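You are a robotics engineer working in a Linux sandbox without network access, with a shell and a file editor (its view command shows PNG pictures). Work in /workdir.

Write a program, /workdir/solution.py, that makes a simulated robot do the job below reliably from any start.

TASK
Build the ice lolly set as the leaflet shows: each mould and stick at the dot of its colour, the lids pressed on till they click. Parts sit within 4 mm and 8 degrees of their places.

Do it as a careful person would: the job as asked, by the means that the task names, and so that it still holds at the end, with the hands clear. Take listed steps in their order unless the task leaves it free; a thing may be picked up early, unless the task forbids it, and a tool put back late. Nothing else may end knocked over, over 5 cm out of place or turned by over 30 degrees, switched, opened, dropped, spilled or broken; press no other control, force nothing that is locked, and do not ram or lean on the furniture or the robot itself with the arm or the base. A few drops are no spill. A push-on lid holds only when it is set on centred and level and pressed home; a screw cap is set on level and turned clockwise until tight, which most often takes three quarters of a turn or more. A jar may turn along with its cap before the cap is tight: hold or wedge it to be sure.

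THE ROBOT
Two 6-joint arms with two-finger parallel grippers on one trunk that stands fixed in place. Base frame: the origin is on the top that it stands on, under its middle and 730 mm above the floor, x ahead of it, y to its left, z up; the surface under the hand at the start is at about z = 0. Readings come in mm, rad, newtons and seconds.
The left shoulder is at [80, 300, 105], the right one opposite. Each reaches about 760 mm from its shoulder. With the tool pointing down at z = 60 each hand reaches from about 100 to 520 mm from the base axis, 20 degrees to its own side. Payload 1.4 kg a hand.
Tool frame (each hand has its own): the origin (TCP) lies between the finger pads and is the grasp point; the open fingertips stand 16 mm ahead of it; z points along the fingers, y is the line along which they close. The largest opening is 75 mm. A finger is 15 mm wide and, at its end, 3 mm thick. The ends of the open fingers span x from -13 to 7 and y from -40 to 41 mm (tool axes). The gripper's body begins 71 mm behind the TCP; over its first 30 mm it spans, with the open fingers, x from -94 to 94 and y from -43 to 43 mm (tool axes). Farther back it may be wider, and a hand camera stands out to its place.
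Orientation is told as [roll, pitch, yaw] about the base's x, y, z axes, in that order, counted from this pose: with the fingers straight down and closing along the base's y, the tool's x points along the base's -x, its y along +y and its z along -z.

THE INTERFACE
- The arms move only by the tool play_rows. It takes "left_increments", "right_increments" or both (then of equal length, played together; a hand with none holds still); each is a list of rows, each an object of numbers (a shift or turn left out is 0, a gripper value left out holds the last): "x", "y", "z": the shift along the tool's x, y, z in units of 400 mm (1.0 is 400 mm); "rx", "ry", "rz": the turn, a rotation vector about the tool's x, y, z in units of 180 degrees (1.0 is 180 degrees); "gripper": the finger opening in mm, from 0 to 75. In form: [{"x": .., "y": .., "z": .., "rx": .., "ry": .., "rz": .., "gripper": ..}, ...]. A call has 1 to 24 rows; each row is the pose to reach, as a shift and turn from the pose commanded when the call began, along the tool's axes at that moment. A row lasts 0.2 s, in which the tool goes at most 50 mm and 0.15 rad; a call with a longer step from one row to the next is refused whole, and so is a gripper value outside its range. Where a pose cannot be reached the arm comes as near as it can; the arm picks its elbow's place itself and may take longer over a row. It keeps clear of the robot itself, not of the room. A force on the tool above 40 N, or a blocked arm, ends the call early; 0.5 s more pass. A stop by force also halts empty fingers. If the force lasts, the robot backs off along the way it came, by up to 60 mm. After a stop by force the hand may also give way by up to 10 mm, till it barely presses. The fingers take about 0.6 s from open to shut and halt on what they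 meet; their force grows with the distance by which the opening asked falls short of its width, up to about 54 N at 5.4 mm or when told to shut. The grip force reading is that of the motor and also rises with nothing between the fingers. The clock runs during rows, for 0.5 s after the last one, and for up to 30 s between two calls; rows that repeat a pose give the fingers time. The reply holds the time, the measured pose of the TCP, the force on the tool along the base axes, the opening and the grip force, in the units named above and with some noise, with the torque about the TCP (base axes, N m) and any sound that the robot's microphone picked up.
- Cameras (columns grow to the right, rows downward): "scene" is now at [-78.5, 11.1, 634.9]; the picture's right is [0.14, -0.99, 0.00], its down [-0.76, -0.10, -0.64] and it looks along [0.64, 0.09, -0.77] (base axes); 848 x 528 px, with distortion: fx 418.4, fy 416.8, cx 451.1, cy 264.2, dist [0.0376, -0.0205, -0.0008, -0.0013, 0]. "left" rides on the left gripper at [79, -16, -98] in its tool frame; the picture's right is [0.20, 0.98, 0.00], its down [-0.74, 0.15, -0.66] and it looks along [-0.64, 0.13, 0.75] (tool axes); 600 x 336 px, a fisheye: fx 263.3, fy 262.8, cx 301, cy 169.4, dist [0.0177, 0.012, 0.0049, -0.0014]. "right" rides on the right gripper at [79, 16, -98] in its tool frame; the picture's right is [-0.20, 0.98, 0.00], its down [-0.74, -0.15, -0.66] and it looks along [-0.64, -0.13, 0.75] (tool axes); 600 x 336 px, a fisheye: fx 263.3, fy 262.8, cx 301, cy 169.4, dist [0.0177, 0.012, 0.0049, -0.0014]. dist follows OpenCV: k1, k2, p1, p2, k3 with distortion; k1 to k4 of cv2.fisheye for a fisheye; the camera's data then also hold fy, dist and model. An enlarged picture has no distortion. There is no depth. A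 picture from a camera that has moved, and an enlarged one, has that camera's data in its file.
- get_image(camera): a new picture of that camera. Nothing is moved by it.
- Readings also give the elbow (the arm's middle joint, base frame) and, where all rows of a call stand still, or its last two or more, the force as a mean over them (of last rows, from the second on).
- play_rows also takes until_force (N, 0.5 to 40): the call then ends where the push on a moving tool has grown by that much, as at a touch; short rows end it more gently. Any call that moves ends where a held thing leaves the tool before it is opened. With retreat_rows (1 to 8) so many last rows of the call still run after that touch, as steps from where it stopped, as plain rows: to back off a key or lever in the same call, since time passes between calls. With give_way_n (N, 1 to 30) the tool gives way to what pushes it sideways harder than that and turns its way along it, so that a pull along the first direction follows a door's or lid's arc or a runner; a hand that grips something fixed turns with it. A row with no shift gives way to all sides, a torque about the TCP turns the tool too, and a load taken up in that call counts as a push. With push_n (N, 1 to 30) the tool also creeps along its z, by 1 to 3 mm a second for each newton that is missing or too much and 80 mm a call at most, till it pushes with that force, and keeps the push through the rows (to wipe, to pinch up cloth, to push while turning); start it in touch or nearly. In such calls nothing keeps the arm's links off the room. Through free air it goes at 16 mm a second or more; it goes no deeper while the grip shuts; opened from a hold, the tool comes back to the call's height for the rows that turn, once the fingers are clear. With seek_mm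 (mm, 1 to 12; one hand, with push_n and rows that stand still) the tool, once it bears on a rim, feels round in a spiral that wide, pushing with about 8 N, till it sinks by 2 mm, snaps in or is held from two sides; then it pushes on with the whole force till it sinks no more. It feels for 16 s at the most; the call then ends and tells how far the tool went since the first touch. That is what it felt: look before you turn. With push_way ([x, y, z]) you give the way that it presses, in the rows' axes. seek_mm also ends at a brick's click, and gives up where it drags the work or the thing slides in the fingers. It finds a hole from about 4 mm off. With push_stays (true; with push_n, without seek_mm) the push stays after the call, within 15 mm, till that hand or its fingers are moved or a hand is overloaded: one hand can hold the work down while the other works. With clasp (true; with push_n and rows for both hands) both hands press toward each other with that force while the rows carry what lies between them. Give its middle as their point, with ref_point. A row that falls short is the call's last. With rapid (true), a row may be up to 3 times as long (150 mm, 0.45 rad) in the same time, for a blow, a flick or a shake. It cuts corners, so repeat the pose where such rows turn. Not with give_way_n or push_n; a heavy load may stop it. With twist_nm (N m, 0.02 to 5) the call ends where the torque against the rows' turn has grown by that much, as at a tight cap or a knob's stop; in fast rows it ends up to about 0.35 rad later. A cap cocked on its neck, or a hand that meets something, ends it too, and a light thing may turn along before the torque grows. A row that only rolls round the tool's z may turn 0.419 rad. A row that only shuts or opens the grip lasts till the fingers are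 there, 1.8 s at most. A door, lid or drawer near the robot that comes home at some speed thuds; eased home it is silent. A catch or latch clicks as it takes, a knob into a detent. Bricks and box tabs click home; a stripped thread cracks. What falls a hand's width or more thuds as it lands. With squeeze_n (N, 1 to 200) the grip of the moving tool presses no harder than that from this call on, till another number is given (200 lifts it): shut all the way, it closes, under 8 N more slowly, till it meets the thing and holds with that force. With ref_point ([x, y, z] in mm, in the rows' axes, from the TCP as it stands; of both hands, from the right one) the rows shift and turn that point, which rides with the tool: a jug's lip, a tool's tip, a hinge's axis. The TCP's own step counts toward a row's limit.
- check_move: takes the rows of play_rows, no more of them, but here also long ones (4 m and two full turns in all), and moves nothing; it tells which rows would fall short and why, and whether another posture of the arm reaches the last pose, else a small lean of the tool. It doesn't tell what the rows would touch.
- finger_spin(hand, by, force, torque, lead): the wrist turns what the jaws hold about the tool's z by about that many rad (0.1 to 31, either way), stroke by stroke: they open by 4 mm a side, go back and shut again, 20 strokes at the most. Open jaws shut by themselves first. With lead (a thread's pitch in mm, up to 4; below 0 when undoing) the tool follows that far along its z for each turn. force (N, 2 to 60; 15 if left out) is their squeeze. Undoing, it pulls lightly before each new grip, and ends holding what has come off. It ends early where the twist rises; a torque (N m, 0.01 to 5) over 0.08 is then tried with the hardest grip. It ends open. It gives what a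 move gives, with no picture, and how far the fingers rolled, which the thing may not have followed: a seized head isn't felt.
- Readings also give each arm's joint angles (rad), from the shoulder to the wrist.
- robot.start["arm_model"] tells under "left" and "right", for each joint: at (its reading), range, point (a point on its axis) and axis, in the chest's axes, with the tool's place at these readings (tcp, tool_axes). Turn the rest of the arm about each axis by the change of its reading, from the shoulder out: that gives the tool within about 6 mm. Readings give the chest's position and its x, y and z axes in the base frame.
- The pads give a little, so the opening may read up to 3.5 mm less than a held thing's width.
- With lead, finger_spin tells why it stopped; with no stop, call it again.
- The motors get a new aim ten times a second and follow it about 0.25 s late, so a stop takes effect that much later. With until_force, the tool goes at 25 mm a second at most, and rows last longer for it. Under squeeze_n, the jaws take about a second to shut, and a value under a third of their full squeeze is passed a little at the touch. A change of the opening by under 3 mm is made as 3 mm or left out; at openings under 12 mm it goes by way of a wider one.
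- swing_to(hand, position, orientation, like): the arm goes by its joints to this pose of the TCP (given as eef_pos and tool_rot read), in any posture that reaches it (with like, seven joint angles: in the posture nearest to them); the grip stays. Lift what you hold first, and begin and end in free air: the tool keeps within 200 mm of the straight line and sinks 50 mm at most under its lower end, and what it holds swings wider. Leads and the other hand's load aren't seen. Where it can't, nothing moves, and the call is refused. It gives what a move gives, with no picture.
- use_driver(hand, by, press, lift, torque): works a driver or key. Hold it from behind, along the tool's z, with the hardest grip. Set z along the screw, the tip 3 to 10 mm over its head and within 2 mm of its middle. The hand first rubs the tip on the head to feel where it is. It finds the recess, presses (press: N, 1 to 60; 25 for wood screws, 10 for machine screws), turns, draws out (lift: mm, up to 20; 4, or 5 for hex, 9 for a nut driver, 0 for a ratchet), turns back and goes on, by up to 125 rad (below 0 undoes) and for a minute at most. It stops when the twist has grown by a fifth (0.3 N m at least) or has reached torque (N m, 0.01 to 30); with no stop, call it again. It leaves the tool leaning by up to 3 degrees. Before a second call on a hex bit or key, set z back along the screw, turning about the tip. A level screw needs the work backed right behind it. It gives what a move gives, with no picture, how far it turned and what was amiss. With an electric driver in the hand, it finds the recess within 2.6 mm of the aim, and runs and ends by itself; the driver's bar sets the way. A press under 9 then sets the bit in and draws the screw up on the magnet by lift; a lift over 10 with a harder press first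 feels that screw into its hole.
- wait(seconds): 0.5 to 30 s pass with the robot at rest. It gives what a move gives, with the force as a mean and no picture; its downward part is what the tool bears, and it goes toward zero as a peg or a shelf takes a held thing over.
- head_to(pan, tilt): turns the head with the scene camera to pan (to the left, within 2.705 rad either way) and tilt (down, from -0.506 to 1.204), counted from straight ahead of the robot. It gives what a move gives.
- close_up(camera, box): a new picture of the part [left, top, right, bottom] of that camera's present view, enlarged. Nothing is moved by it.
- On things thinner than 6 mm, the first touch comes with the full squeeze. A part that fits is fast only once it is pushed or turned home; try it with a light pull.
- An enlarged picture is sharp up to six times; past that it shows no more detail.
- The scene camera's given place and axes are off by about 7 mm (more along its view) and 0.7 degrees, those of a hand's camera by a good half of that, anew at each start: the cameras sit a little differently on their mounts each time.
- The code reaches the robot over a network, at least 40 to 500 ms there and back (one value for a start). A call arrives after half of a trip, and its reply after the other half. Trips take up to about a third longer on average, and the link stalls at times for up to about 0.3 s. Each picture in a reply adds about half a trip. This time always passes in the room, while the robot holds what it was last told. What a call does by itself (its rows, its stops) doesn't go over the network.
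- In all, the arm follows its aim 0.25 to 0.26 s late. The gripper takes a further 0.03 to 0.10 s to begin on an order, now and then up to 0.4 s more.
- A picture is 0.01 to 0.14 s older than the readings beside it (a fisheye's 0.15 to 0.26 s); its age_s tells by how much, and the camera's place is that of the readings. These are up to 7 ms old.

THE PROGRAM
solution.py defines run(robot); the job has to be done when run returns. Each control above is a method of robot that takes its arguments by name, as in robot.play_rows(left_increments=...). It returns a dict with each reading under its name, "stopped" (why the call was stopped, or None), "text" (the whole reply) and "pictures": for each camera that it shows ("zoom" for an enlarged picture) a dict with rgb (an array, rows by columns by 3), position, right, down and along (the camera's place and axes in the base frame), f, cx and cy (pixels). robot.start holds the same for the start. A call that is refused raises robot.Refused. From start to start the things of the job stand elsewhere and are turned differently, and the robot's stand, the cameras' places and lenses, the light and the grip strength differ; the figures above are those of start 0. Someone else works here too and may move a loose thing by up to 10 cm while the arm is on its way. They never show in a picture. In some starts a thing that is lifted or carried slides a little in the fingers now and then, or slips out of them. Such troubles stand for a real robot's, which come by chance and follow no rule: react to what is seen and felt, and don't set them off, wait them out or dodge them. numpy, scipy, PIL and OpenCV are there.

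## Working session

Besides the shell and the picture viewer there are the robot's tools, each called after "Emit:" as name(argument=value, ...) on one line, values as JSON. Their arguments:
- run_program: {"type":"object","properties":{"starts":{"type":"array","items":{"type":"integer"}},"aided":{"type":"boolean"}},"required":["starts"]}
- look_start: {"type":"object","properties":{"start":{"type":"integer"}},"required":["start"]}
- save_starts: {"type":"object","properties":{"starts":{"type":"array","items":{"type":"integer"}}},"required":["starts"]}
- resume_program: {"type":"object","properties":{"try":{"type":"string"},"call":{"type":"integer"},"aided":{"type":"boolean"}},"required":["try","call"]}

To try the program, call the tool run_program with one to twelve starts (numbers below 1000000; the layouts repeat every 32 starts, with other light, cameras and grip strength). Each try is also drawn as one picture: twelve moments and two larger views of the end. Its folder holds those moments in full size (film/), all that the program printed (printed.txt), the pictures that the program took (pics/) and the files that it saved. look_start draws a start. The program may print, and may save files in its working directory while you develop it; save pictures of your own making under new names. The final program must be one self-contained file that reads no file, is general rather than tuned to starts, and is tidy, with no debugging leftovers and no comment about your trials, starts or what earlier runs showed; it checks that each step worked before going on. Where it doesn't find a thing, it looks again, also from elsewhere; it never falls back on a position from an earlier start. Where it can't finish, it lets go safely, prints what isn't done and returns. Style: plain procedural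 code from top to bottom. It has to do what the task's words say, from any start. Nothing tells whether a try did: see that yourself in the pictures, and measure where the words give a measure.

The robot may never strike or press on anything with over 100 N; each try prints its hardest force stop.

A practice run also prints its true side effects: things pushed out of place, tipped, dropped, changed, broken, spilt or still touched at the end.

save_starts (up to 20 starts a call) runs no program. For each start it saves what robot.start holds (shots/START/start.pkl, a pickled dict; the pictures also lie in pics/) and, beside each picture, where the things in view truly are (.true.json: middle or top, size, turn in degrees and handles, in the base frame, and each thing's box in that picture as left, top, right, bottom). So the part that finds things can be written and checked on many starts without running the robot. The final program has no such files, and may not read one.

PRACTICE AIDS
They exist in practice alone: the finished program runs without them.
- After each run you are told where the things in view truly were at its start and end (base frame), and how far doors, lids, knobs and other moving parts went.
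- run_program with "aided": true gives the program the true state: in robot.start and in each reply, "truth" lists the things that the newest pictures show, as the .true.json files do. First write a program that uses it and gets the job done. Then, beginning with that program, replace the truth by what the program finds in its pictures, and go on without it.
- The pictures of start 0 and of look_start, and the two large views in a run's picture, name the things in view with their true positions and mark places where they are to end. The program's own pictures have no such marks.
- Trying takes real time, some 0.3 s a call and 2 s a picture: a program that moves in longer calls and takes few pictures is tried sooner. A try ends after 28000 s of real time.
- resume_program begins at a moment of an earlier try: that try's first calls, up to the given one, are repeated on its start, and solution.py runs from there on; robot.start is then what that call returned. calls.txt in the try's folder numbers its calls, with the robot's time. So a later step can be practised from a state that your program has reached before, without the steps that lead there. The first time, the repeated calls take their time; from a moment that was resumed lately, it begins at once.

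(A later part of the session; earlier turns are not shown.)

```bash
cd /workdir; cat src/p6*.py src/p7*.py
```

```text
# ---------------------------------------------------------------- keeping clear

def balls_of(item):
    return placed(item.T, item.shape.balls)


def arm_balls(arm, angles, opening, loaded=False):
    links = arm.fix @ link_poses(angles, arm.hand)
    parts = arm_parts(arm, links, opening)[:5]
    if loaded:
        parts.append(thing(arm.held.kind, T=links[..., 6, :, :] @ arm.grasp))
    return np.concatenate([balls_of(part) for part in parts], -2)


def clearance(balls, things, most=40.0):
    """For each set of balls, how near it comes to any of the things."""
    flat = balls.reshape(-1, 4).astype(np.float32)
    gaps = np.full(len(flat), most, np.float32)
    for item in things:
        M = inv(item.T).astype(np.float32)
        local = flat[:, :3] @ M[:3, :3].T + M[:3, 3]
        outside = np.abs(local - np.float32(item.shape.middle)) - np.float32(item.shape.half)
        near = np.flatnonzero(np.maximum(np.maximum(outside[:, 0], outside[:, 1]), outside[:, 2]) - flat[:, 3] < gaps)
        local, least = local[near].T, gaps[near] + flat[near, 3]
        for middle, half in zip(np.float32(item.shape.box_middles), np.float32(item.shape.box_halves)):
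            outside = np.abs(local - middle[:, None]) - half[:, None]
            least = np.minimum(least, norm(np.maximum(outside, 0), axis=0) + np.minimum(outside.max(0), 0))
        gaps[near] = least - flat[near, 3]
    return gaps.reshape(balls.shape[:-1]).min(-1, initial=most)


def other_arm(job, arm):
    return job.arms["left" if arm.hand == "right" else "right"]


def obstacles(job, but=None):
    return job.room + [item for item in everything(job) if item is not but]


# ---------------------------------------------------------------- moving

class Stuck(Exception):
    """A step did not work."""


PARKED = np.array([0, -0.6, 1.25, 1.45, 0, 0])


def take_in(job, reply):
    for hand, arm in job.arms.items():
        note_tool(arm, read_tool(reply, hand))
        arm.opening = reply[hand + "_opening"]
    job.clicks += "snap" in reply["text"] or "click" in reply["text"]
    job.touching = "leant on" in reply["text"]


def swing(job, arm):
    """Rows count from the commanded pose, which a stop leaves unknown. This commands it outright, where that can be done."""
    T = tool_pose(arm.command, arm.hand) @ inv(FINGERS_DOWN)
    turn = np.array([np.arctan2(T[2, 1], T[2, 2]), -np.arcsin(T[2, 0]), heading(T[:3, 0])])
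    with suppress(job.robot.Refused):
        take_in(job, job.robot.swing_to(hand=arm.hand, position=T[:3, 3].tolist(), orientation=turn.tolist()))
        arm.astray = False


def rows_for(arm, commands):
    return [dict(zip(("x", "y", "z", "rx", "ry", "rz"), np.r_[step[:3, 3] / 400, turn_of(step) / np.pi].tolist()))
            for step in inv(tool_pose(arm.command, arm.hand)) @ tool_pose(commands, arm.hand)]


def allowed(job, arm, T):
    """Whether the robot lets the tool go to this pose, as it keeps clear of itself."""
    rows = rows_for(arm, motor_angles(arm, link_angles(arm, T))[None])
    return "no clear posture" not in job.robot.check_move(**{arm.hand + "_increments": rows})["text"]


def play(job, arm, commands, opening=None, **options):
    """Takes the motors through these angles, a row for each."""
    commands = between(arm, [arm.command, *commands], 40)[1:]
    for part in np.split(commands, range(24, len(commands), 24)):
        rows = rows_for(arm, part)
        if opening is not None:
            rows[0]["gripper"] = float(np.clip(opening, 0, 75))
        try:
            reply = job.robot.play_rows(**{arm.hand + "_increments": rows}, **options)
        except job.robot.Refused as why:
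            raise Stuck(f"the {arm.hand} arm refuses: {why}")
        take_in(job, reply)
        if reply["stopped"] or "out of reach" in reply["text"]:
            arm.command, arm.astray = arm.q, True
            raise Stuck(f"the {arm.hand} arm was stopped: {reply['stopped'] or 'out of reach'}")
        arm.command = part[-1]


def between(arm, corners, step):
    """Postures from corner to corner, so close that the tool goes about step mm from one to the next."""
    way = [corners[0]]
    for a, b in zip(corners, corners[1:]):
        tools = tool_pose(np.linspace(a, b, 7), arm.hand)
        length = 6 * (np.array([gap_between(A, B) for A, B in zip(tools, tools[1:])]) * (1, 280)).max()
        way += list(np.linspace(a, b, int(max(length, 150 * np.abs(b - a).max()) / step) + 2)[1:])
    return np.array(way)


def route(job, arm, goal, opening):
    """Postures from the present one to the goal that keep clear of everything, and their clearances."""
    things = obstacles(job, arm.held) + parts_now(other_arm(job, arm))
    up = -np.eye(6)[1]
    vias = [[]] + [[arm.angles + a * up, goal + b * up] for a, b in ((0.1, 0.1), (0.22, 0.22), (0.4, 0.4), (0.6, 0.6))]
    for _ in range(60):
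        lifts, shake = job.random.uniform(0, 0.5, (2, 1)), job.random.normal(0, (0.15, 0.05, 0.15, 0.2, 0.2, 0.2), (2, 6))
        vias.append(list(np.array([arm.angles, goal]) + lifts * up + shake * job.random.uniform(0.2, 1.5)))
    trials = []
    for via in vias:
        way = between(arm, [arm.angles] + [np.clip(q, JOINT_LOW + 0.08, JOINT_HIGH - 0.08) for q in via] + [goal], 11)
        gaps = clearance(arm_balls(arm, way, opening, arm.held is not None), things, 80) - arm.doubt
        gaps = np.minimum(gaps, body_room(way - arm.zero))
        gone = 2.0 * np.arange(len(way))
        wanted = np.minimum(22, np.minimum(gaps[0] + gone, gaps[-1] + gone[::-1]) - 2)
        trials.append(((wanted - gaps).max(), way, gaps))
        if trials[-1][0] <= 0:
            break
    _, way, gaps = min(trials, key=lambda trial: trial[0])
    if gaps.min() < min(6, gaps[0] - 1.5, gaps[-1] - 1.5):
        raise Stuck(f"the {arm.hand} arm has no free way")
    return way, gaps


def yielding(arm, angles, force):
    """How far the soft joints have to be commanded past this posture to push down with this force."""
    links = arm.fix @ link_poses(angles, arm.hand)
    point = links[6, :3, 3] if arm.held is None else carry(links[6] @ arm.grasp, arm.held.shape.middle)
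    return joint_torques(links, point, -Z * force) / STIFFNESS


def drive(job, arm, way, opening=None, force=0):
    """Takes the links through these postures. Each command leads its joint by what the friction will keep back."""
    gone, commands = np.zeros(6), []
    for before, angles in zip([arm.angles, *way], way):
        gone = angles - before + gone * (gone * (angles - before) > 0)
        friction = FRICTION + PLAY + DRAG * np.abs(weight_torques(angles, arm.hand))
        lead = friction * np.tanh(gone / (0.2 * DEG)) + yielding(arm, angles, force)
        commands.append(motor_angles(arm, angles) + arm.bias + lead)
    if joint_room(np.array(commands)).min() < -0.06:
        raise Stuck(f"the {arm.hand} arm cannot reach that far")
    play(job, arm, np.clip(commands, JOINT_LOW + 0.005, JOINT_HIGH - 0.005), opening)
    if np.abs(way[-1] - arm.angles).max() < 0.7 * DEG:
        arm.bias = np.clip(arm.bias + 0.2 * (way[-1] - arm.angles), -0.4 * DEG, 0.4 * DEG)


def travel(job, arm, goal, opening=None):
    """Goes to a posture through free air, slowly where it comes near to things."""
    if arm.astray:
        swing(job, arm)
    arm.fix = arm.stand
    way, gaps = route(job, arm, goal, max(arm.opening, opening or 0))
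    kept = [k for k in range(1, len(way)) if k % 3 == 0 or gaps[max(k - 2, 0):k + 3].min() < 25 or k >= len(way) - 2]
    drive(job, arm, way[kept], opening)
    check_hold(arm)


def park(job, arm):
    if np.abs(arm.angles - PARKED).max() > 0.15:
        travel(job, arm, PARKED)


def park_both(job):
    for arm in job.arms.values():
        park(job, arm)


def reach(job, arm, T, step=10, force=0):
    """Goes straight to a pose nearby, bearing down with this force."""
    distance, angle = gap_between(arm.T, T)
    count = int(max(distance / step, angle / 0.06)) + 1
    drive(job, arm, link_angles(arm, np.array([blend(arm.T, T, (k + 1) / count) for k in range(count)])), force=force)


def settle(job, arm, T, within=0.7, tries=4):
    """Reaches till the fingers, or the foot of what they hold, are there. Gives what is left to go."""
    point = np.zeros(3) if arm.held is None else arm.grasp[:3, 3]
    for _ in range(tries):
        reach(job, arm, T)
        if job.touching:
            raise Stuck(f"the {arm.hand} arm touches something")
        left = carry(T, point) - carry(arm.T, point)
        if norm(left * (1, 1, 0.4)) < within and gap_between(arm.T, T)[1] < within * DEG:
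            break
    return left


def set_fingers(job, arm, opening, squeeze=200):
    play(job, arm, [arm.command] * 2, opening, squeeze_n=squeeze)


def lost_hold(arm):
    return arm.held is not None and arm.opening < min(3, arm.width - 3)


def check_hold(arm):
    if lost_hold(arm):
        raise Stuck(f"the {arm.held.colour} {arm.held.kind} has left the fingers")


# ---------------------------------------------------------------- calibrating an arm

def viewpoints(job, arm, points, count):
    """Postures, unlike one another, from which the hand's camera sees most of the points past the fingers."""
    yaw, tilt, swing, across, down, far = job.random.uniform((-2.4, -0.4, -0.5, -0.6, -0.45, 170),
                                                             (2.4, 0.6, 0.5, 0.6, 0.4, 340), (20000, 6)).T
    tools = spin(Z, yaw) @ spin(Y, -tilt) @ spin(X, swing) @ FINGERS_DOWN
    cameras = tools @ arm.mount @ spin(Y, across) @ spin(X, -down)
    tools[:, :3, 3] = points.mean(0) - cameras[:, :3, 3] - far[:, None] * cameras[:, :3, 2]
    angles = link_angles(arm, tools)
    view = wide_view(job, arm.hand)
    uv = project(view, (inv(tools @ arm.mount) @ np.c_[points, np.ones(len(points))].T)[:, :3].transpose(0, 2, 1))
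    fingers = cv2.dilate(covered(view, parts_now(arm)[:3], view.image.shape[:2]), np.ones((15, 15)))
    shown = in_picture(view, uv, 25) & (np.abs(uv[..., 0] - view.lens["cx"]) < 230)
    shown[shown] = fingers[tuple(np.int32(uv[shown]).T[::-1])] == 0
    angles = angles[(room_at(angles) > 0.12) & (np.abs(angles[:, 4]) < 0.7) & (shown.mean(1) > 0.85)][:500]
    angles = angles[clearance(arm_balls(arm, angles, arm.opening), obstacles(job), 80) > 50]
    chosen = [np.median(angles, 0)] if len(angles) else []
    for _ in range(min(count, len(angles))):
        apart = norm((angles[:, None] - chosen) * (3, 2, 2, 1.5, 1.5, 1), axis=2).min(1)
        chosen.append(angles[apart.argmin() if len(chosen) == 1 else apart.argmax()])
    return chosen[1:]


def fit_arm(job, arm, sightings):
    """The joints' zeros, the camera's mount and the arm's stand that explain where its camera was seen to be."""
    doubt = np.r_[np.full(6, 0.04), spread(3, 3, 0.35, 0.35), spread(1.5, 0.5, 0.1, 0.35)]

    def misfit(x):
        arm.zero, arm.mount, arm.stand = x[:6], arm.told_mount @ pose(x[6:9], x[9:12]), nudge(job.base.T, x[12:])
        cameras = [arm.stand @ tool_pose(angles + arm.zero, arm.hand) @ arm.mount for angles, _ in sightings]
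        offs = [offset(job.base.T, seen @ inv(camera)) for (_, seen), camera in zip(sightings, cameras)]
        return np.r_[(offs / spread(0.5, 0.5, 0.25, 0.15)).ravel(), x / doubt]

    misfit(least_squares(misfit, np.zeros(18), x_scale=doubt, loss="soft_l1", f_scale=2).x)
    arm.fix = arm.stand
    note_tool(arm, tool_pose(arm.q, arm.hand))


def calibrate(job, arm):
    """Looks at the base from several sides to learn where the camera and fingers truly are; says whether it could."""
    dots, sightings, arm.doubt = dots_on(job.base, job.dots), [], 30
    points = np.vstack([carry(job.base.T, square(PLATE, 270, 70))] + [dot.T[:3, 3] for dot in dots])
    set_fingers(job, arm, 15)
    for angles in viewpoints(job, arm, points, 14):
        travel(job, arm, angles)
        take_in(job, job.robot.wait(seconds=0.5))
        view = wide_view(job, arm.hand)
        seen = base_by_dots(job, view)
        if seen is None:
            continue
        view.T = job.base.T @ inv(seen) @ view.T
        fit([view], [job.base] + dots, [freedom([view], job.base.T, spread(8, 15, 3, 3))], everything(job),
            (6, 4, 3, 2, 1.5, 1, 0.7, 0.5))
        if job.base.match > 0.55:
            sightings.append((arm.angles - arm.zero, view.T))
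            fit_arm(job, arm, sightings)
            arm.doubt = max(0, 24 - 6 * len(sightings))
        if len(sightings) == 8:
            break
    park(job, arm)
    return len(sightings) >= 5


# ---------------------------------------------------------------- planning

STANDOFF, SPARE = 45, 12      # how far off the fingers wait, and how much wider than a part they open
# A grip: the tool's pose in the part's axes and the width that it holds; the same as the fingers come to the part.
GRIP = [("tool", float, (4, 4)), ("width", float), ("coming", float, (4, 4)), ("opening", float), ("cost", float)]


def seated(job, kind, x=None):
    return [item for item in job.parts if item.kind == kind and item.seat is not None and x in (None, item.seat)]


def hosts_of(job, kind, x):
    return seated(job, KINDS[kind].host, x if kind in ("lid", "stick") else None)


def drawn_pose(job, kind, x):
    """Where the leaflet shows a part of this kind, x along the base."""
    return job.base.T @ pose((x, 0, KINDS[kind].level))


def seat_pose(job, kind, x):
    """As drawn, but over the mouth of what takes the part, which has some play of its own."""
    shifts = []
    for host in hosts_of(job, kind, x):
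        mouth = Z * host.shape.half[2] * (1 if host.kind == "deck" else 2)
        shifts.append(carry(host.T, mouth) - carry(drawn_pose(job, host.kind, host.seat), mouth))
    return pose(np.mean(shifts or [np.zeros(3)], 0) * (1, 1, 0)) @ drawn_pose(job, kind, x)


def grips_of(job, kind, count=2000, skew=0.0):
    """Ways to hold a part, drawn by lot. Where the fingers come askew, it turns into line as they shut."""
    grips, holds = np.recarray(count, GRIP), KINDS[kind].holds
    rank = job.random.integers(len(holds), size=count)
    places, lines, grips.width = (np.array(column, float)[rank] for column in zip(*holds))
    y = lines * job.random.choice((-1, 1), (count, 1))
    z = unit(np.cross(y, np.where(np.abs(y[:, 2:]) < 0.9, Z, X)))
    frames = np.tile(UPRIGHT, (count, 1, 1))
    frames[:, :3] = np.stack([np.cross(y, z), y, z, places], 2)
    pitch, short = job.random.uniform((-np.pi, 2), (np.pi, 13), (count, 2)).T
    roll, yaw = job.random.uniform(-skew, skew, (2, count)) * job.random.integers(2, size=(2, count))
    tools, askew = spin(Y, pitch) @ slide(X, 2) @ slide(Z, -short), np.hypot(roll, yaw)
    grips.tool, grips.coming = frames @ tools, frames @ spin(Z, yaw) @ spin(X, roll) @ tools
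    grips.opening = np.minimum(grips.width / np.cos(askew) + 20 * np.tan(askew) + SPARE, 75)
    grips.cost = 0.6 * rank / len(holds) + 0.02 * short + 0.15 * np.maximum(short - 10, 0) + (askew / (13 * DEG)) ** 2
    return grips


def gap_cost(gaps):
    return np.where(gaps > 0.5, 2 * np.exp(-np.maximum(gaps, 0) / 5), np.inf)


def above(arm, T, height, straight=0):
    """The tool this far over T. Higher than straight, it leans outward as far as the wrist needs."""
    T = raised(T, height)
    for _ in range(4 if height > straight else 0):
        q = link_angles(arm, T) - arm.zero
        lean = 0.7 * np.clip(q[..., 3] - JOINT_HIGH[3] + 0.1, 0, 0.1)
        T[..., :3, :3] = (spin(Z, q[..., 0]) @ spin(Y, -lean) @ spin(Z, -q[..., 0]) @ T)[..., :3, :3]
    return T


def awkwardness(arm, tools, openings, depth, things, item=None, margin=0):
    """For each pose, how tight it is for the joints and among things to come down to it, the last depth mm straight."""
    costs = np.full(len(tools), np.inf)
    things = things + [thing("upper arm", T=link_poses(PARKED, hand)[1]) for hand in SIDE if hand != arm.hand]
    reached = np.flatnonzero((joint_room(link_angles(arm, tools) - arm.zero) > 0.04) & (tools[:, 2, 2] < 0))
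    for some in np.array_split(reached, len(reached) // 400 + 1):
        ways = link_angles(arm, np.stack([above(arm, tools[some], height, depth)
                                          for height in sorted({0, 14, 30, STANDOFF, depth})], 1))
        room, stretch = room_at(ways - arm.zero).min(1), np.maximum(1.1 - ways[..., 2].min(1), 0)
        costs[some] = np.where(room > 0.04 + 0.01 * margin, 0.08 / np.maximum(room, 0.04), np.inf)
        costs[some] += 0.3 * ways[:, 0, 4] ** 2 + 5 * stretch ** 2
        for heights in (slice(1), slice(1, None)):
            ways, some = ways[np.isfinite(costs[some])], some[np.isfinite(costs[some])]
            balls = arm_balls(arm, ways[:, heights], openings[some, None])
            gaps = clearance(balls, things, 25).min(1)
            if item is not None:
                gaps = np.minimum(gaps, 4 * clearance(balls, [item], 9).min(1) - 2)
            costs[some] += gap_cost(gaps - margin) / balls.shape[1]
    return costs


def lift_for(job, item):
    """How far the item has to go straight up to be free."""
    others = [other for other in everything(job) if other is not item and other.kind != "leaflet"]
    free = [height for height in (8, 18, 42) if clearance(balls_of(thing(item.kind, T=raised(item.T, height))), others) > 2]
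    return min(free, default=KINDS[item.kind].depth + 12)


def best_few(costs, count):
    order = np.argsort(costs)[:count]
    return order[np.isfinite(costs[order])]


def picks_for(job, arm, item, grips):
    """Those of the grips with which the arm can pick the item up, the easiest first."""
    tools, stretch = item.T @ grips.coming, norm(middle_of(item)[:2] - (60, 300 * SIDE[arm.hand])) / 560
    grips.cost += awkwardness(arm, tools, grips.opening, lift_for(job, item), obstacles(job, item), item)
    grips.cost += stretch ** 4 + 0.5 * (1 + tools[:, 2, 2]) + job.random.uniform(0, 0.5, len(grips)) * job.failures
    return grips[best_few(grips.cost, 1000)]


def seat_costs(job, arm, item, x, grips, margin=1.5):
    """For each grip, the cost of seating the part with it, and the pose of the part that is best for that."""
    goals = seat_pose(job, item.kind, x) @ KINDS[item.kind].same
    costs = np.array([awkwardness(arm, goal @ grips.tool, grips.width + 9, KINDS[item.kind].depth + 20,
                                  obstacles(job, item), thing(item.kind, T=goal), margin) for goal in goals])
    # With the fingers too steep or too flat, the wrist gives way under a push.
    tilts = np.arccos(np.clip(-(goals[:, None] @ grips.tool)[..., 2, 2], -1, 1))
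    costs += (6 if item.kind == "lid" else 1) * (tilts - 15 * DEG) ** 2
    return costs.min(0), goals[costs.argmin(0)]


def meeting(job, item, giver, taker, given, taken):
    """The cost and the part's pose for passing it in mid air from one grip to another."""
    count = 3000
    poses = (spin(Z, job.random.uniform(-np.pi, np.pi, count)) @ spin(Y, np.arccos(job.random.uniform(-1, 1, count)))
             @ spin(Z, job.random.uniform(-np.pi, np.pi, count)))
    poses[:, :3, 3] = job.random.uniform((280, -60, 190), (420, 60, 300), (count, 3)) - poses[:, :3, :3] @ item.shape.middle
    ways = [link_angles(arm, poses[:, None] @ grip.tool @ slide(Z, [0, -STANDOFF]))
            for arm, grip in ((giver, given), (taker, taken))]
    room = np.minimum(room_at(ways[0]), room_at(ways[1])).min(1)
    costs = np.where(room > 0.1, 0.15 / np.maximum(room, 0.1) + poses[:, 2, 3] / 400, np.inf)
    for k in np.argsort(costs)[:10]:
        if np.isfinite(costs[k]):
            balls = [arm_balls(arm, way[k], 60) for arm, way in zip((giver, taker), ways)]
            apart = [clearance(one[0], arm_parts(arm, arm.fix @ link_poses(way[k, 0], arm.hand), 60)[3:])
                     for one, arm, way in zip(balls, (taker, giver), ways[::-1])]
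            if min(apart + [clearance(one, obstacles(job, item)).min() for one in balls]) > 30:
                return costs[k], poses[k]
    return np.inf, None


def plan_passing(job, item, x, giver, firsts):
    """Plans for passing the item from one of these grips to the other hand, which seats it."""
    taker, seconds, pairs = other_arm(job, giver), grips_of(job, item.kind), []
    seconds.cost += seat_costs(job, taker, item, x, seconds)[0]
    seconds = seconds[best_few(seconds.cost, 100)]
    balls = [balls_of(part) for part in hand_parts(taker, seconds.tool, seconds.opening)]
    for first in firsts:
        hand = hand_parts(giver, first.tool, first.width + SPARE)
        gaps = np.minimum(clearance(np.concatenate(balls, -2), hand), clearance(balls[2], hand) - 15)
        costs = first.cost + seconds.cost + 2 * gap_cost((gaps - 3) / 2)
        pairs += [(costs[k], first, seconds[k]) for k in best_few(costs, 2)]
    plans = []
    for cost, first, second in sorted(pairs, key=lambda pair: pair[0])[:40]:
        more, T = meeting(job, item, giver, taker, first, second)
        if T is not None:
            plans.append(Record(cost=cost + more, item=item, x=x, arm=giver, grip=first, meeting=T, second=second))
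        if len(plans) == 4:
            break
    return plans


def cheapest(plans):
    return min(plans, key=lambda plan: plan.cost, default=Record(cost=np.inf))


def plan_for(job, item, x, thorough):
    """The cheapest way to bring the item to its seat: by one hand or, if thorough, also by both or by way of the table."""
    plans = []
    for count, skew in [(2000, 0), (40000, 24 * DEG)][:1 + thorough]:
        for arm in job.arms.values():
            picks = picks_for(job, arm, item, grips_of(job, item.kind, count, skew))
            costs = picks.cost + seat_costs(job, arm, item, x, picks)[0]
            options = [(costs[k], picks[k], x) for k in best_few(costs, 1)]
            if thorough and len(picks):
                options.append((picks[0].cost + 6.5 + 3 * item.shifts, picks[0], None))
                plans += plan_passing(job, item, x, arm, picks[:100])
            plans += [Record(cost=cost, item=item, x=goal, arm=arm, grip=grip, meeting=None) for cost, grip, goal in options]
        if cheapest(plans).cost < 6:
            break
    return cheapest(plans)


def plan_dragging(job, item, count=10000):
    """Plans for drawing the item over the table, under the shut fingers, to where it is easy to pick up."""
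    yaw, tilt, swing, way, far = job.random.uniform((-np.pi, -0.9, -0.6, -np.pi, 30), (np.pi, 0.9, 0.6, np.pi, 120), (count, 5)).T
    tools = spin(Z, yaw) @ spin(Y, tilt) @ spin(X, swing) @ FINGERS_DOWN
    tips = placed(tools, np.c_[square(16, 10, 6, (2, 0)), np.zeros(4)])[..., :3]
    tools[:, :3, 3] = np.r_[middle_of(item)[:2], corners_of(item)[:, 2].max()] - tips[np.arange(count), tips[..., 2].argmin(1)]
    shifts = np.array([spin(Z, way) @ slide(X, share * far) @ spin(Z, -way) for share in (0, 0.25, 0.5, 0.75, 1)])
    things, lying, plans = obstacles(job, item), item.T, []
    free = clearance(placed(raised(shifts @ lying, 4), item.shape.balls), things)
    for arm in job.arms.values():
        costs, ends = np.where(free[1:].min(0) > min(free[0, 0], 2), -far / 100, np.inf), shifts[-1] @ lying
        for shift in shifts[::2]:
            some = np.isfinite(costs)
            costs[some] += awkwardness(arm, shift[some] @ tools[some], np.zeros(some.sum()), 8, things) / 3
        for k in [k for k in best_few(costs, 40) if allowed(job, arm, raised(tools[k], -15))][:10]:
            item.T = ends[k]
            after = min(picks_for(job, one, item, grips_of(job, item.kind)).cost.min(initial=8) for one in job.arms.values())
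            plans.append(Record(cost=7 + (costs[k] + after) / 2, item=item, arm=arm, touch=inv(lying) @ tools[k],
                                shift=shifts[-1, k]))
        item.T = lying
    return plans


def choose(job, seats):
    """The plan for the first of the seats that is easy to fill, else for the easiest."""
    wanted = [(item, x) for kind, colour, x in seats for item in loose_parts(job) if (item.kind, item.colour) == (kind, colour)]
    plans = []
    for thorough in (False, True):
        for item, x in wanted:
            plans.append(plan_for(job, item, x, thorough))
            if cheapest(plans).cost < (7 if thorough else 4):
                return cheapest(plans)
    if wanted and cheapest(plans).cost > 10:
        park_both(job)
        plans += plan_dragging(job, wanted[job.failures % len(wanted)][0])
    if cheapest(plans).cost == np.inf:
        raise Stuck(f"no {seats[0][0]} can be taken hold of")
    return cheapest(plans)
```

```bash
cd /workdir; cat src/p8*.py
```

```text
# ---------------------------------------------------------------- handling parts

def stand_of(job):
    return [job.base] + [item for item in job.parts if item.seat is not None]


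def play_of(item, shift=1.5, rise=0.5, tilt=1.5, yaw=2.0):
    return freedom([item], upright_frame(item), spread(shift, rise, tilt, yaw))


def slip_of(arm, share=1.0):
    """How the held part may have moved: mostly along the pads, and turning between them."""
    return freedom([arm.held], arm.T, share * np.array([3, 0.8, 3, 1.5 * DEG, 5 * DEG, 1.5 * DEG]))


def look(job, arm, points, targets, freedoms, rough=()):
    """Fits the targets to close views from the hand and from the head, and puts the hand's pose right."""
    views = [close_view(job, camera, points) for camera in (arm.hand, "scene")]
    riders = [views[0]] + ([] if arm.held is None else [arm.held])
    doubt = spread(1 + norm(arm.T[:2, 3] - job.base.T[:2, 3]) / 120, 1.2, 0.3, 0.3)
    fit(views, targets, freedoms + [freedom(riders, arm.T, doubt), freedom(views[1:], arm.T, spread(0.5, 0.5, 0.02, 0.02))],
        everything(job), (3, 2, 1.2, 0.7, 0.4, 0.3), rough)
    T = views[0].T @ inv(arm.mount)
    arm.fix, arm.T = T @ inv(arm.T) @ arm.fix, T
    if arm.held is not None:
        arm.grasp = inv(T) @ arm.held.T
    return views


def plain_to_see(item):
    return item.match > 0.55 and item.support > 0.45 * item.seen and item.seen > 0.8 * item.shape.radius


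def around(item, margin):
    return corners_of(item) + margin * unit(corners_of(item) - middle_of(item))


def try_poses(job, views, item, poses, play):
    """While the item does not fit the views well, fits it from each of these poses, and keeps the best."""
    best = item.support, item.match, item.seen, item.T
    for rough in ((), (9, 6, 4)):
        for T in poses:
            if best[1] < 0.78:
                item.T = T
                fit(views, [item], [play()], everything(job), (3, 2, 2, 1.2, 0.7, 0.4, 0.3), rough)
                best = max(best, (item.support, item.match, item.seen, item.T), key=lambda trial: trial[0])
    item.support, item.match, item.seen, item.T = best


def see_held(job, arm, *others):
    """Finds how the part lies in the fingers, also where it has slid or lies in one of the other ways; says whether it could."""
    item, expected = arm.held, arm.grasp
    views = look(job, arm, around(item, 12), [item], [slip_of(arm)])
    slips = [(0, 0, turn) for turn in (0, 18, -18, 45, -45)] + [(8, 0, 0), (-8, 0, 0), (0, 8, 0), (0, -8, 0)]
    grasps = [*others] + [pose((x, 0, z), Y * turn * DEG) @ expected for x, z, turn in slips]
    try_poses(job, views, item, arm.T @ grasps, lambda: slip_of(arm, 3))
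    arm.grasp = inv(arm.T) @ item.T if plain_to_see(item) else expected
    item.T = arm.T @ arm.grasp
    return plain_to_see(item)


def take_hold(job, arm, item, grip):
    """Shuts the fingers on the item, which comes into line with them, and checks that they hold it."""
    set_fingers(job, arm, 0, 45)
    if not max(grip.width - 5, 1) < arm.opening < grip.opening - SPARE + 3:
        set_fingers(job, arm, grip.opening)
        raise Stuck(f"the fingers missed the {item.colour} {item.kind}")
    off = offset(arm.T, item.T @ grip.coming @ inv(arm.T)) * (1, 0, 1, 0, 1, 0)
    arm.held, arm.width, arm.grasp, item.sunk = item, grip.width, pose(off[:3], off[3:]) @ inv(grip.tool), -1


def present_grip(arm):
    return np.rec.array([(inv(arm.grasp), arm.width, inv(arm.grasp), arm.width + SPARE, 0)], GRIP)


def let_go(job, arm):
    set_fingers(job, arm, arm.width + 9)
    arm.held = None


def come_to(job, arm, item, tool, opening):
    """Takes the hand to just over a pose in the item's axes, after a close look at the item."""
    expected = item.T
    travel(job, arm, link_angles(arm, above(arm, item.T @ tool, STANDOFF)), opening)
    settle(job, arm, above(arm, item.T @ tool, STANDOFF - 8), 3, 2)
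    views = look(job, arm, around(item, 12), [item], [play_of(item, 4, 0.5, 2, 4)], (5,))
    try_poses(job, views, item, [expected], lambda: play_of(item, 12, 3, 10, 12))
    if not plain_to_see(item):
        forget(job, item)
        if job.failures % 2:
            survey(job, arm.hand)
        raise Stuck(f"the {item.colour} {item.kind} is not where it was")
    if not alike_poses(item.kind, item.T, expected, 9, 12 * DEG):
        raise Stuck(f"the {item.colour} {item.kind} has moved")
    settle(job, arm, above(arm, item.T @ tool, 24), 1.5, 3)


def leave(job, arm, item, T):
    """Takes the hand off the item, and sees whether it lies at T."""
    reach(job, arm, above(arm, arm.T, STANDOFF))
    item.T, item.shifts = T, item.shifts + 1
    put_at_rest(job, item)
    look(job, arm, around(item, 25), [item], [play_of(item, 4, 0.5, 2, 4)])
    if not plain_to_see(item):
        forget(job, item)


def drag(job, arm, item, touch, shift):
    come_to(job, arm, item, touch, 0)
    T = item.T @ touch
    settle(job, arm, raised(T, 5), 1.2, 3)
    reach(job, arm, raised(T, -2), 3)
    press(job, arm, 3)
    reach(job, arm, arm.T, force=3)
    reach(job, arm, shift @ T, 4, force=3)
    leave(job, arm, item, shift @ item.T)


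def pick(job, arm, item, grip):
    come_to(job, arm, item, grip.coming, grip.opening)
    foot, lift = item.T[:3, 3], lift_for(job, item) + 4
    if norm(settle(job, arm, item.T @ grip.coming, 1.1, 4)) > 5:
        raise Stuck(f"something is in the way of the {item.colour} {item.kind}")
    take_hold(job, arm, item, grip)
    T = pose(np.clip(foot - (arm.T @ arm.grasp)[:3, 3], -2, 2)) @ arm.T
    reach(job, arm, above(arm, T, max(lift, STANDOFF), lift), 7)
    check_hold(arm)
    see_held(job, arm, inv(grip.coming) @ grip.tool @ arm.grasp)


def hand_over(job, plan):
    """The other hand takes the part, which is held up for it."""
    item, giver, taker, grip = plan.item, plan.arm, other_arm(job, plan.arm), plan.second
    travel(job, giver, link_angles(giver, plan.meeting @ inv(giver.grasp)))
    see_held(job, giver)
    travel(job, taker, link_angles(taker, item.T @ grip.tool @ slide(Z, -STANDOFF)), grip.opening)
    look(job, taker, around(item, 12), [item], [play_of(item, 2, 2, 2, 2)], (4,))
    giver.grasp = inv(giver.T) @ item.T
    check_hold(giver)
    if not plain_to_see(item):
        raise Stuck(f"the {taker.hand} camera does not make out the {item.colour} {item.kind}")
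    settle(job, taker, item.T @ grip.tool @ slide(Z, -22), 1.5, 3)
    if norm(settle(job, taker, item.T @ grip.tool, 0.8, 3)) > 4:
        raise Stuck("the hands are in each other's way")
    take_hold(job, taker, item, grip)
    let_go(job, giver)
    reach(job, giver, giver.T @ slide(Z, -STANDOFF))
    check_hold(taker)
    park(job, giver)
    see_held(job, taker)


def find_stand(job):
    """Finds the base anew, with all that stands on it; says whether it has moved."""
    stand, before = stand_of(job), job.base.T
    T = base_by_dots(job, wide_view(job, "scene"))
    if T is not None and gap_between(T, before)[0] > 4:
        for item in stand:
            item.T = T @ inv(before) @ item.T
    view = close_view(job, "scene", around(job.base, 25))
    dots = dots_on(job.base, job.dots)
    marks = dots + [job.base] + seated(job, "deck")
    fit([view], marks, [freedom(stand + dots, job.base.T, spread(8, 0.01, 0.002, 3))], everything(job),
        (4, 3, 2, 1.2, 0.7, 0.4, 0.3))
    if sum(plain_to_see(mark) * (1 if mark.kind == "dot" else 3) for mark in marks) < 3:
        raise Stuck("the stand is not to be seen")
    return norm(corners_of(job.base) - carry(before, job.base.shape.corners), axis=1).max() > 2


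def aim(job, arm, x, afresh=False):
    """Looks at the held part and its seat together. Gives the tool's pose for the part to be home.

    From close by the part hides its seat, which is then taken to be much where it was seen before.
    """
    item, hosts = arm.held, hosts_of(job, arm.held.kind, x)
    for host in hosts if afresh else ():
        host.T = nearest_pose(host, seat_pose(job, host.kind, host.seat))
    marks = hosts + [deck for deck in seated(job, "deck") if KINDS[item.kind].host != "deck"]
    sway = np.array([1.3, 0.7, 0.2, 0.7 * DEG, 1 * DEG, 0.8 * DEG]) * (1 if afresh else 0.35)
    freedoms = [slip_of(arm, 0.5), freedom(stand_of(job), job.base.T, spread(1, 0.02, 0.01, 0.3))]
    freedoms += [freedom([mark], mark.T @ pose(mark.shape.middle), sway) for mark in marks]
    mouth = carry(drawn_pose(job, item.kind, x), square(KINDS[item.kind].depth - 12, 70, 70))
    look(job, arm, np.vstack([around(item, 6), mouth]), [item, job.base] + marks, freedoms)
    if afresh and any(host.match < 0.35 and host.seen > host.shape.radius for host in hosts):
        raise Stuck(f"the seat of the {item.colour} {item.kind} is not as it was")
    if not plain_to_see(item) and not see_held(job, arm):
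        raise Stuck(f"the {item.colour} {item.kind} does not show in the fingers")
    return nearest_pose(item, seat_pose(job, item.kind, x)) @ inv(arm.grasp)


def press(job, arm, force):
    """Pushes straight down with about this force, and eases off again."""
    bent = np.clip(arm.q + yielding(arm, arm.angles, force), JOINT_LOW, JOINT_HIGH)
    play(job, arm, list(between(arm, [arm.command, bent], 7)[1:]))
    play(job, arm, list(between(arm, [arm.command, arm.q], 15)[1:]))


def height_over(arm, home):
    """How far the held part still has to go down."""
    return (arm.T @ arm.grasp - home @ arm.grasp)[2, 3]


def press_on(job, arm, home):
    """Presses the lid harder and harder till it clicks, unless it stands on the mould's rim."""
    clicks = job.clicks
    reach(job, arm, raised(home, -1), 3)
    for force in (8, 22, 31, 40):
        if job.clicks == clicks and (force < 10 or height_over(arm, home) < 4):
            press(job, arm, force)
    return job.clicks > clicks


def slide_in(job, arm, home, depth):
    """Lowers the part in stages, with a light push wherever it sticks."""
    for height in sorted({max(depth - 14, 0), 8 * (depth > 30), 0}, reverse=True):
        settle(job, arm, raised(home, height - 1.5), 1.2, 2)
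        for force in (4, 8, 13):
            if height_over(arm, home) > (height + 3 if height else 1) and (force < 10 or height_over(arm, home) < depth - 3):
                press(job, arm, force)
        if height_over(arm, home) > height + 3:
            return False
    return True


def insert(job, arm, x):
    """Lines the part up over its seat and lowers it in. Says whether it went home; if not, it is lifted again."""
    depth = KINDS[arm.held.kind].depth
    home = aim(job, arm, x, afresh=True)
    settle(job, arm, raised(home, depth + 14), 2, 2)
    for _ in range(3):
        settle(job, arm, raised(home, depth + 5), 1.2, 3)
        before, home = home, aim(job, arm, x)
        if norm((home @ arm.grasp - before @ arm.grasp)[:3, 3] * (1, 1, 0.5)) < 1.8:
            break
    settle(job, arm, raised(home, depth + 2), 0.6 if depth < 30 else 0.9, 7)
    done = press_on(job, arm, home) if arm.held.kind == "lid" else slide_in(job, arm, home, depth)
    if not done:
        reach(job, arm, raised(home, depth + 20), 7)
    return done


def in_place(job, item, x):
    T = drawn_pose(job, item.kind, x)
    level = abs(middle_of(item)[2] - carry(T, item.shape.middle)[2]) < 2
    return plain_to_see(item) and level and alike_poses(item.kind, item.T, T, 3.2, (12 if item.kind == "filler" else 6) * DEG)


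def place(job, arm, x):
    item = arm.held
    for _ in range(3):
        costs, goals = seat_costs(job, arm, item, x, present_grip(arm), -2)
        if not np.isfinite(costs[0]):
            raise Stuck(f"the {item.colour} {item.kind} lies badly in the fingers")
        travel(job, arm, link_angles(arm, raised(goals[0] @ inv(arm.grasp), KINDS[item.kind].depth + 20)))
        if not find_stand(job):
            break
    if not any(insert(job, arm, x) for _ in range(3)):
        raise Stuck(f"the {item.colour} {item.kind} does not go in")
    let_go(job, arm)
    item.seat = x
    reach(job, arm, above(arm, arm.T, STANDOFF))
    item.T = nearest_pose(item, seat_pose(job, item.kind, x))
    marks = [item] + (hosts_of(job, item.kind, x) or [job.base])
    views = look(job, arm, around(item, 25), marks, [play_of(item, 2, 2, 3, 3)])
    if item.kind != "lid" and not in_place(job, item, x):
        item.seat = None
        try_poses(job, views, item, [raised(item.T, height) for height in (0, 8)], lambda: play_of(item, 8, 8, 10, 10))
        if not plain_to_see(item):
            forget(job, item)
        raise Stuck(f"the {item.colour} {item.kind} is not in its place")


def free_spot(job, arm, x):
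    """A pose in which the held part can be let go on the table, and from which it is easy to bring to its seat."""
    item, kind, count = arm.held, KINDS[arm.held.kind], 2500
    things, held_at = obstacles(job, item), item.T
    for ways, drop in ((kind.steady, 0), (kind.steady, 6), ([0], 0), (kind.steady, 15), (range(len(kind.rests)), 30)):
        rests = np.array([resting(item.kind, None, kind.rests[k] @ same, 0, np.zeros(3)).T for k in ways for same in kind.same])
        poses = spin(Z, job.random.uniform(-np.pi, np.pi, count)) @ rests[job.random.integers(len(rests), size=count)]
        poses[:, :2, 3] += job.random.uniform((130, -450), (520, 450), (count, 2))
        free = clearance(balls_of(thing(item.kind, T=poses)), [other for other in things if other.kind != "table"], 70)
        poses, free = raised(poses[free > 15], drop), free[free > 15]
        costs = awkwardness(arm, poses @ inv(arm.grasp), np.full(len(poses), arm.width + 9), 8, things) - free / 30
        trials = []
        for k in best_few(costs + (poses[:, 2, 2] < 0.9), 12):
            item.T = raised(poses[k], -drop)
            trials.append((costs[k] + min(plan_for(job, item, x, False).cost, 7), k))
        item.T = held_at
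        if trials:
            return poses[min(trials)[1]]
    raise Stuck(f"there is no room to put the {item.colour} {item.kind} down")


def put_down(job, arm):
    """Sets the held part on a free spot of the table."""
    item, T = arm.held, free_spot(job, arm, seat_for(job, arm.held))
    travel(job, arm, link_angles(arm, above(arm, T @ inv(arm.grasp), STANDOFF)))
    settle(job, arm, raised(T @ inv(arm.grasp), 6), 1.5, 3)
    settle(job, arm, raised(T @ inv(arm.grasp), -2), 1, 3)
    let_go(job, arm)
    leave(job, arm, item, T)


# ---------------------------------------------------------------- the job

AHEAD, ASIDE = (0, 0.9), [(0.7, 0.95), (-0.7, 0.95), (0, 1.2)]      # the head's pan and tilt


def empty_seats(job):
    """The seats that are still empty in the first unfinished step, each as kind, colour and place along the base."""
    row = list(zip(job.dots, SEATS))[::-1]
    steps = {"frame": [("blue", x) for x in SOCKETS], "deck": [("blue", 0)], "mould": row,
             "lid": [("white", x) for _, x in row], "stick": row, "filler": [("pink", FILLER_SEAT)]}
    for kind, seats in steps.items():
        empty = [(kind, colour, x) for colour, x in seats if not seated(job, kind, x)]
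        if empty:
            return empty
    return []


def seat_for(job, item):
    return next(x for _, colour, x in empty_seats(job) if colour == item.colour)


def back_off(job, arm):
    """Where the hand is close to something, takes it up or back, whichever leaves it more room."""
    things = obstacles(job, arm.held) + parts_now(other_arm(job, arm))
    poses = [arm.T, above(arm, arm.T, 35), arm.T @ pose(-Z * 35)]
    gaps = clearance(arm_balls(arm, link_angles(arm, np.array(poses)), arm.opening, arm.held is not None), things)
    if gaps[0] < 8:
        reach(job, arm, poses[1] if gaps[1] > min(gaps[2], 4) else poses[2])


def clear_hands(job):
    """After a step that failed: backs the hands off and parks the empty ones. Gives the arm that holds a part, if any."""
    take_in(job, job.robot.wait(seconds=1))
    for arm in sorted(job.arms.values(), key=lambda arm: arm.held is not None):
        if lost_hold(arm):
            forget(job, arm.held)
            arm.held = None
        back_off(job, arm)
        if arm.held is None:
            park(job, arm)
    return next((arm for arm in job.arms.values() if arm.held is not None), None)


def go_on_with(job, arm):
    """Tries again to seat the held part, first as it is and then with the other hand. Failing that, puts it down."""
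    item, x = arm.held, seat_for(job, arm.held)
    see_held(job, arm)
    if job.failures < 3 and np.isfinite(seat_costs(job, arm, item, x, present_grip(arm), -2)[0][0]):
        return place(job, arm, x)
    plan = cheapest(plan_passing(job, item, x, arm, present_grip(arm)))
    if job.failures > 4 or plan.cost == np.inf:
        return put_down(job, arm)
    hand_over(job, plan)
    place(job, other_arm(job, arm), x)


def all_found(job):
    return not any(missing(job, colour) for colour in WANTED)


def look_round(job, ways):
    """Looks for the parts that are not known with the head, ahead first and then these other ways."""
    survey(job, "scene")
    if ways and not all_found(job):
        for pan, tilt in ways:
            if not all_found(job):
                turn_head(job, pan, tilt)
                survey(job, "scene")
        turn_head(job, *AHEAD)
        wide_view(job, "scene")


def look_from_above(job, colour, kind):
    """Looks for a part with the hands' cameras, over the stand and over each patch of the table."""
    for spot in [middle_of(job.base)[:2]] + [(x, side * y) for y in (170, 420) for x in (240, 460) for side in (1, -1)]:
        arm = job.arms["left" if spot[1] > 0 else "right"]
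        for angles in viewpoints(job, arm, square(20, 200, 200, spot), 2):
            if kind in missing(job, colour):
                travel(job, arm, angles)
                take_in(job, job.robot.wait(seconds=0.5))
                survey(job, arm.hand)
        park(job, arm)


def find_in_seats(job):
    """A part that is missing may have dropped into its seat. A lid there has yet to be pressed on."""
    for kind, colour, x in empty_seats(job):
        if kind in missing(job, colour):
            item = thing(kind, colour, seat_pose(job, kind, x))
            view = close_view(job, "scene", around(item, 25))
            fit([view], [item], [play_of(item, 2, 2, 3, 3)], everything(job), (3, 2, 1.2, 0.7, 0.4, 0.3))
            if plain_to_see(item):
                job.parts.append(item)


def take_stock(job):
    """Makes sure that the loose parts lie where they are thought to, and looks for those that don't."""
    forget_the_gone(job)
    if not all_found(job):
        park_both(job)
        find_stand(job)
        find_in_seats(job)
        known = len(job.parts)
        look_round(job, ASIDE if job.failures else [])
        if any(item.kind == "stick" for item in job.parts[known:]):
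            find_stick_tray(job)
    for kind, colour, x in empty_seats(job):
        if job.failures > 1 and kind in missing(job, colour):
            look_from_above(job, colour, kind)
        for item in loose_parts(job):
            if (item.kind, item.colour) == (kind, colour) and kind != "lid" and in_place(job, item, x):
                item.seat = x


def turn_head(job, pan, tilt):
    take_in(job, job.robot.head_to(pan=pan, tilt=tilt))


def prepare(job):
    """Finds the base, the room and the parts, and calibrates both arms."""
    turn_head(job, *AHEAD)
    for arm in job.arms.values():
        play(job, arm, [PARKED])
    for pan, tilt in [AHEAD] + ASIDE:
        turn_head(job, pan, tilt)
        if find_base(job):
            break
    else:
        raise Stuck("the base is not to be seen")
    turn_head(job, *AHEAD)
    view = wide_view(job, "scene")
    find_room(job, view)
    look_round(job, ASIDE)
    find_trays(job, view)
    for arm in job.arms.values():
        for _ in range(3):
            seen, moved = calibrate(job, arm), find_stand(job)
            if seen and not moved:
                break
        else:
            raise Stuck(f"the {arm.hand} camera does not make out the base")


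def fill_a_seat(job):
    plan = choose(job, empty_seats(job))
    arm = plan.arm
    park(job, other_arm(job, arm))
    if hasattr(plan, "shift"):
        return drag(job, arm, plan.item, plan.touch, plan.shift)
    pick(job, arm, plan.item, plan.grip)
    if plan.meeting is not None:
        hand_over(job, plan)
        arm = other_arm(job, arm)
    if plan.x is None:
        put_down(job, arm)
    else:
        place(job, arm, plan.x)


def build(job):
    for _ in range(70):
        try:
            holder = clear_hands(job) if job.failures else None
            if holder is not None:
                go_on_with(job, holder)
            else:
                take_stock(job)
                if not empty_seats(job):
                    return
                fill_a_seat(job)
            job.failures = 0
        except Stuck as why:
            job.failures += 1
            if job.failures > 7:
                raise
            print("Trying again:", why)


def finish(job):
    """Takes the hands clear, and tells what is not done."""
    if job.base is not None:
        for _ in range(3):
            try:
                holder = clear_hands(job)
                if holder is not None:
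                    put_down(job, holder)
                    park(job, holder)
                break
            except Stuck as why:
                print("The hands are not yet clear:", why)
    left = [f"{item.colour} {item.kind}" for item in loose_parts(job)]
    left += [f"{colour} {kind} (not found)" for colour in WANTED for kind in missing(job, colour)]
    print("Not in place: " + ", ".join(left) if left else "The set is built.")


def run(robot):
    job = Record(robot=robot, arms={hand: new_arm(robot.start, hand) for hand in SIDE}, white={}, lenses={},
                 scene_mount=np.eye(4), room=[thing("table", T=UPRIGHT), thing("trunk", T=UPRIGHT)], fixtures=[],
                 parts=[], base=None, dots=None, clicks=0, failures=0, random=np.random.default_rng(0))
    try:
        prepare(job)
        build(job)
    except Stuck as why:
        print("Giving up:", why)
    finish(job)
```

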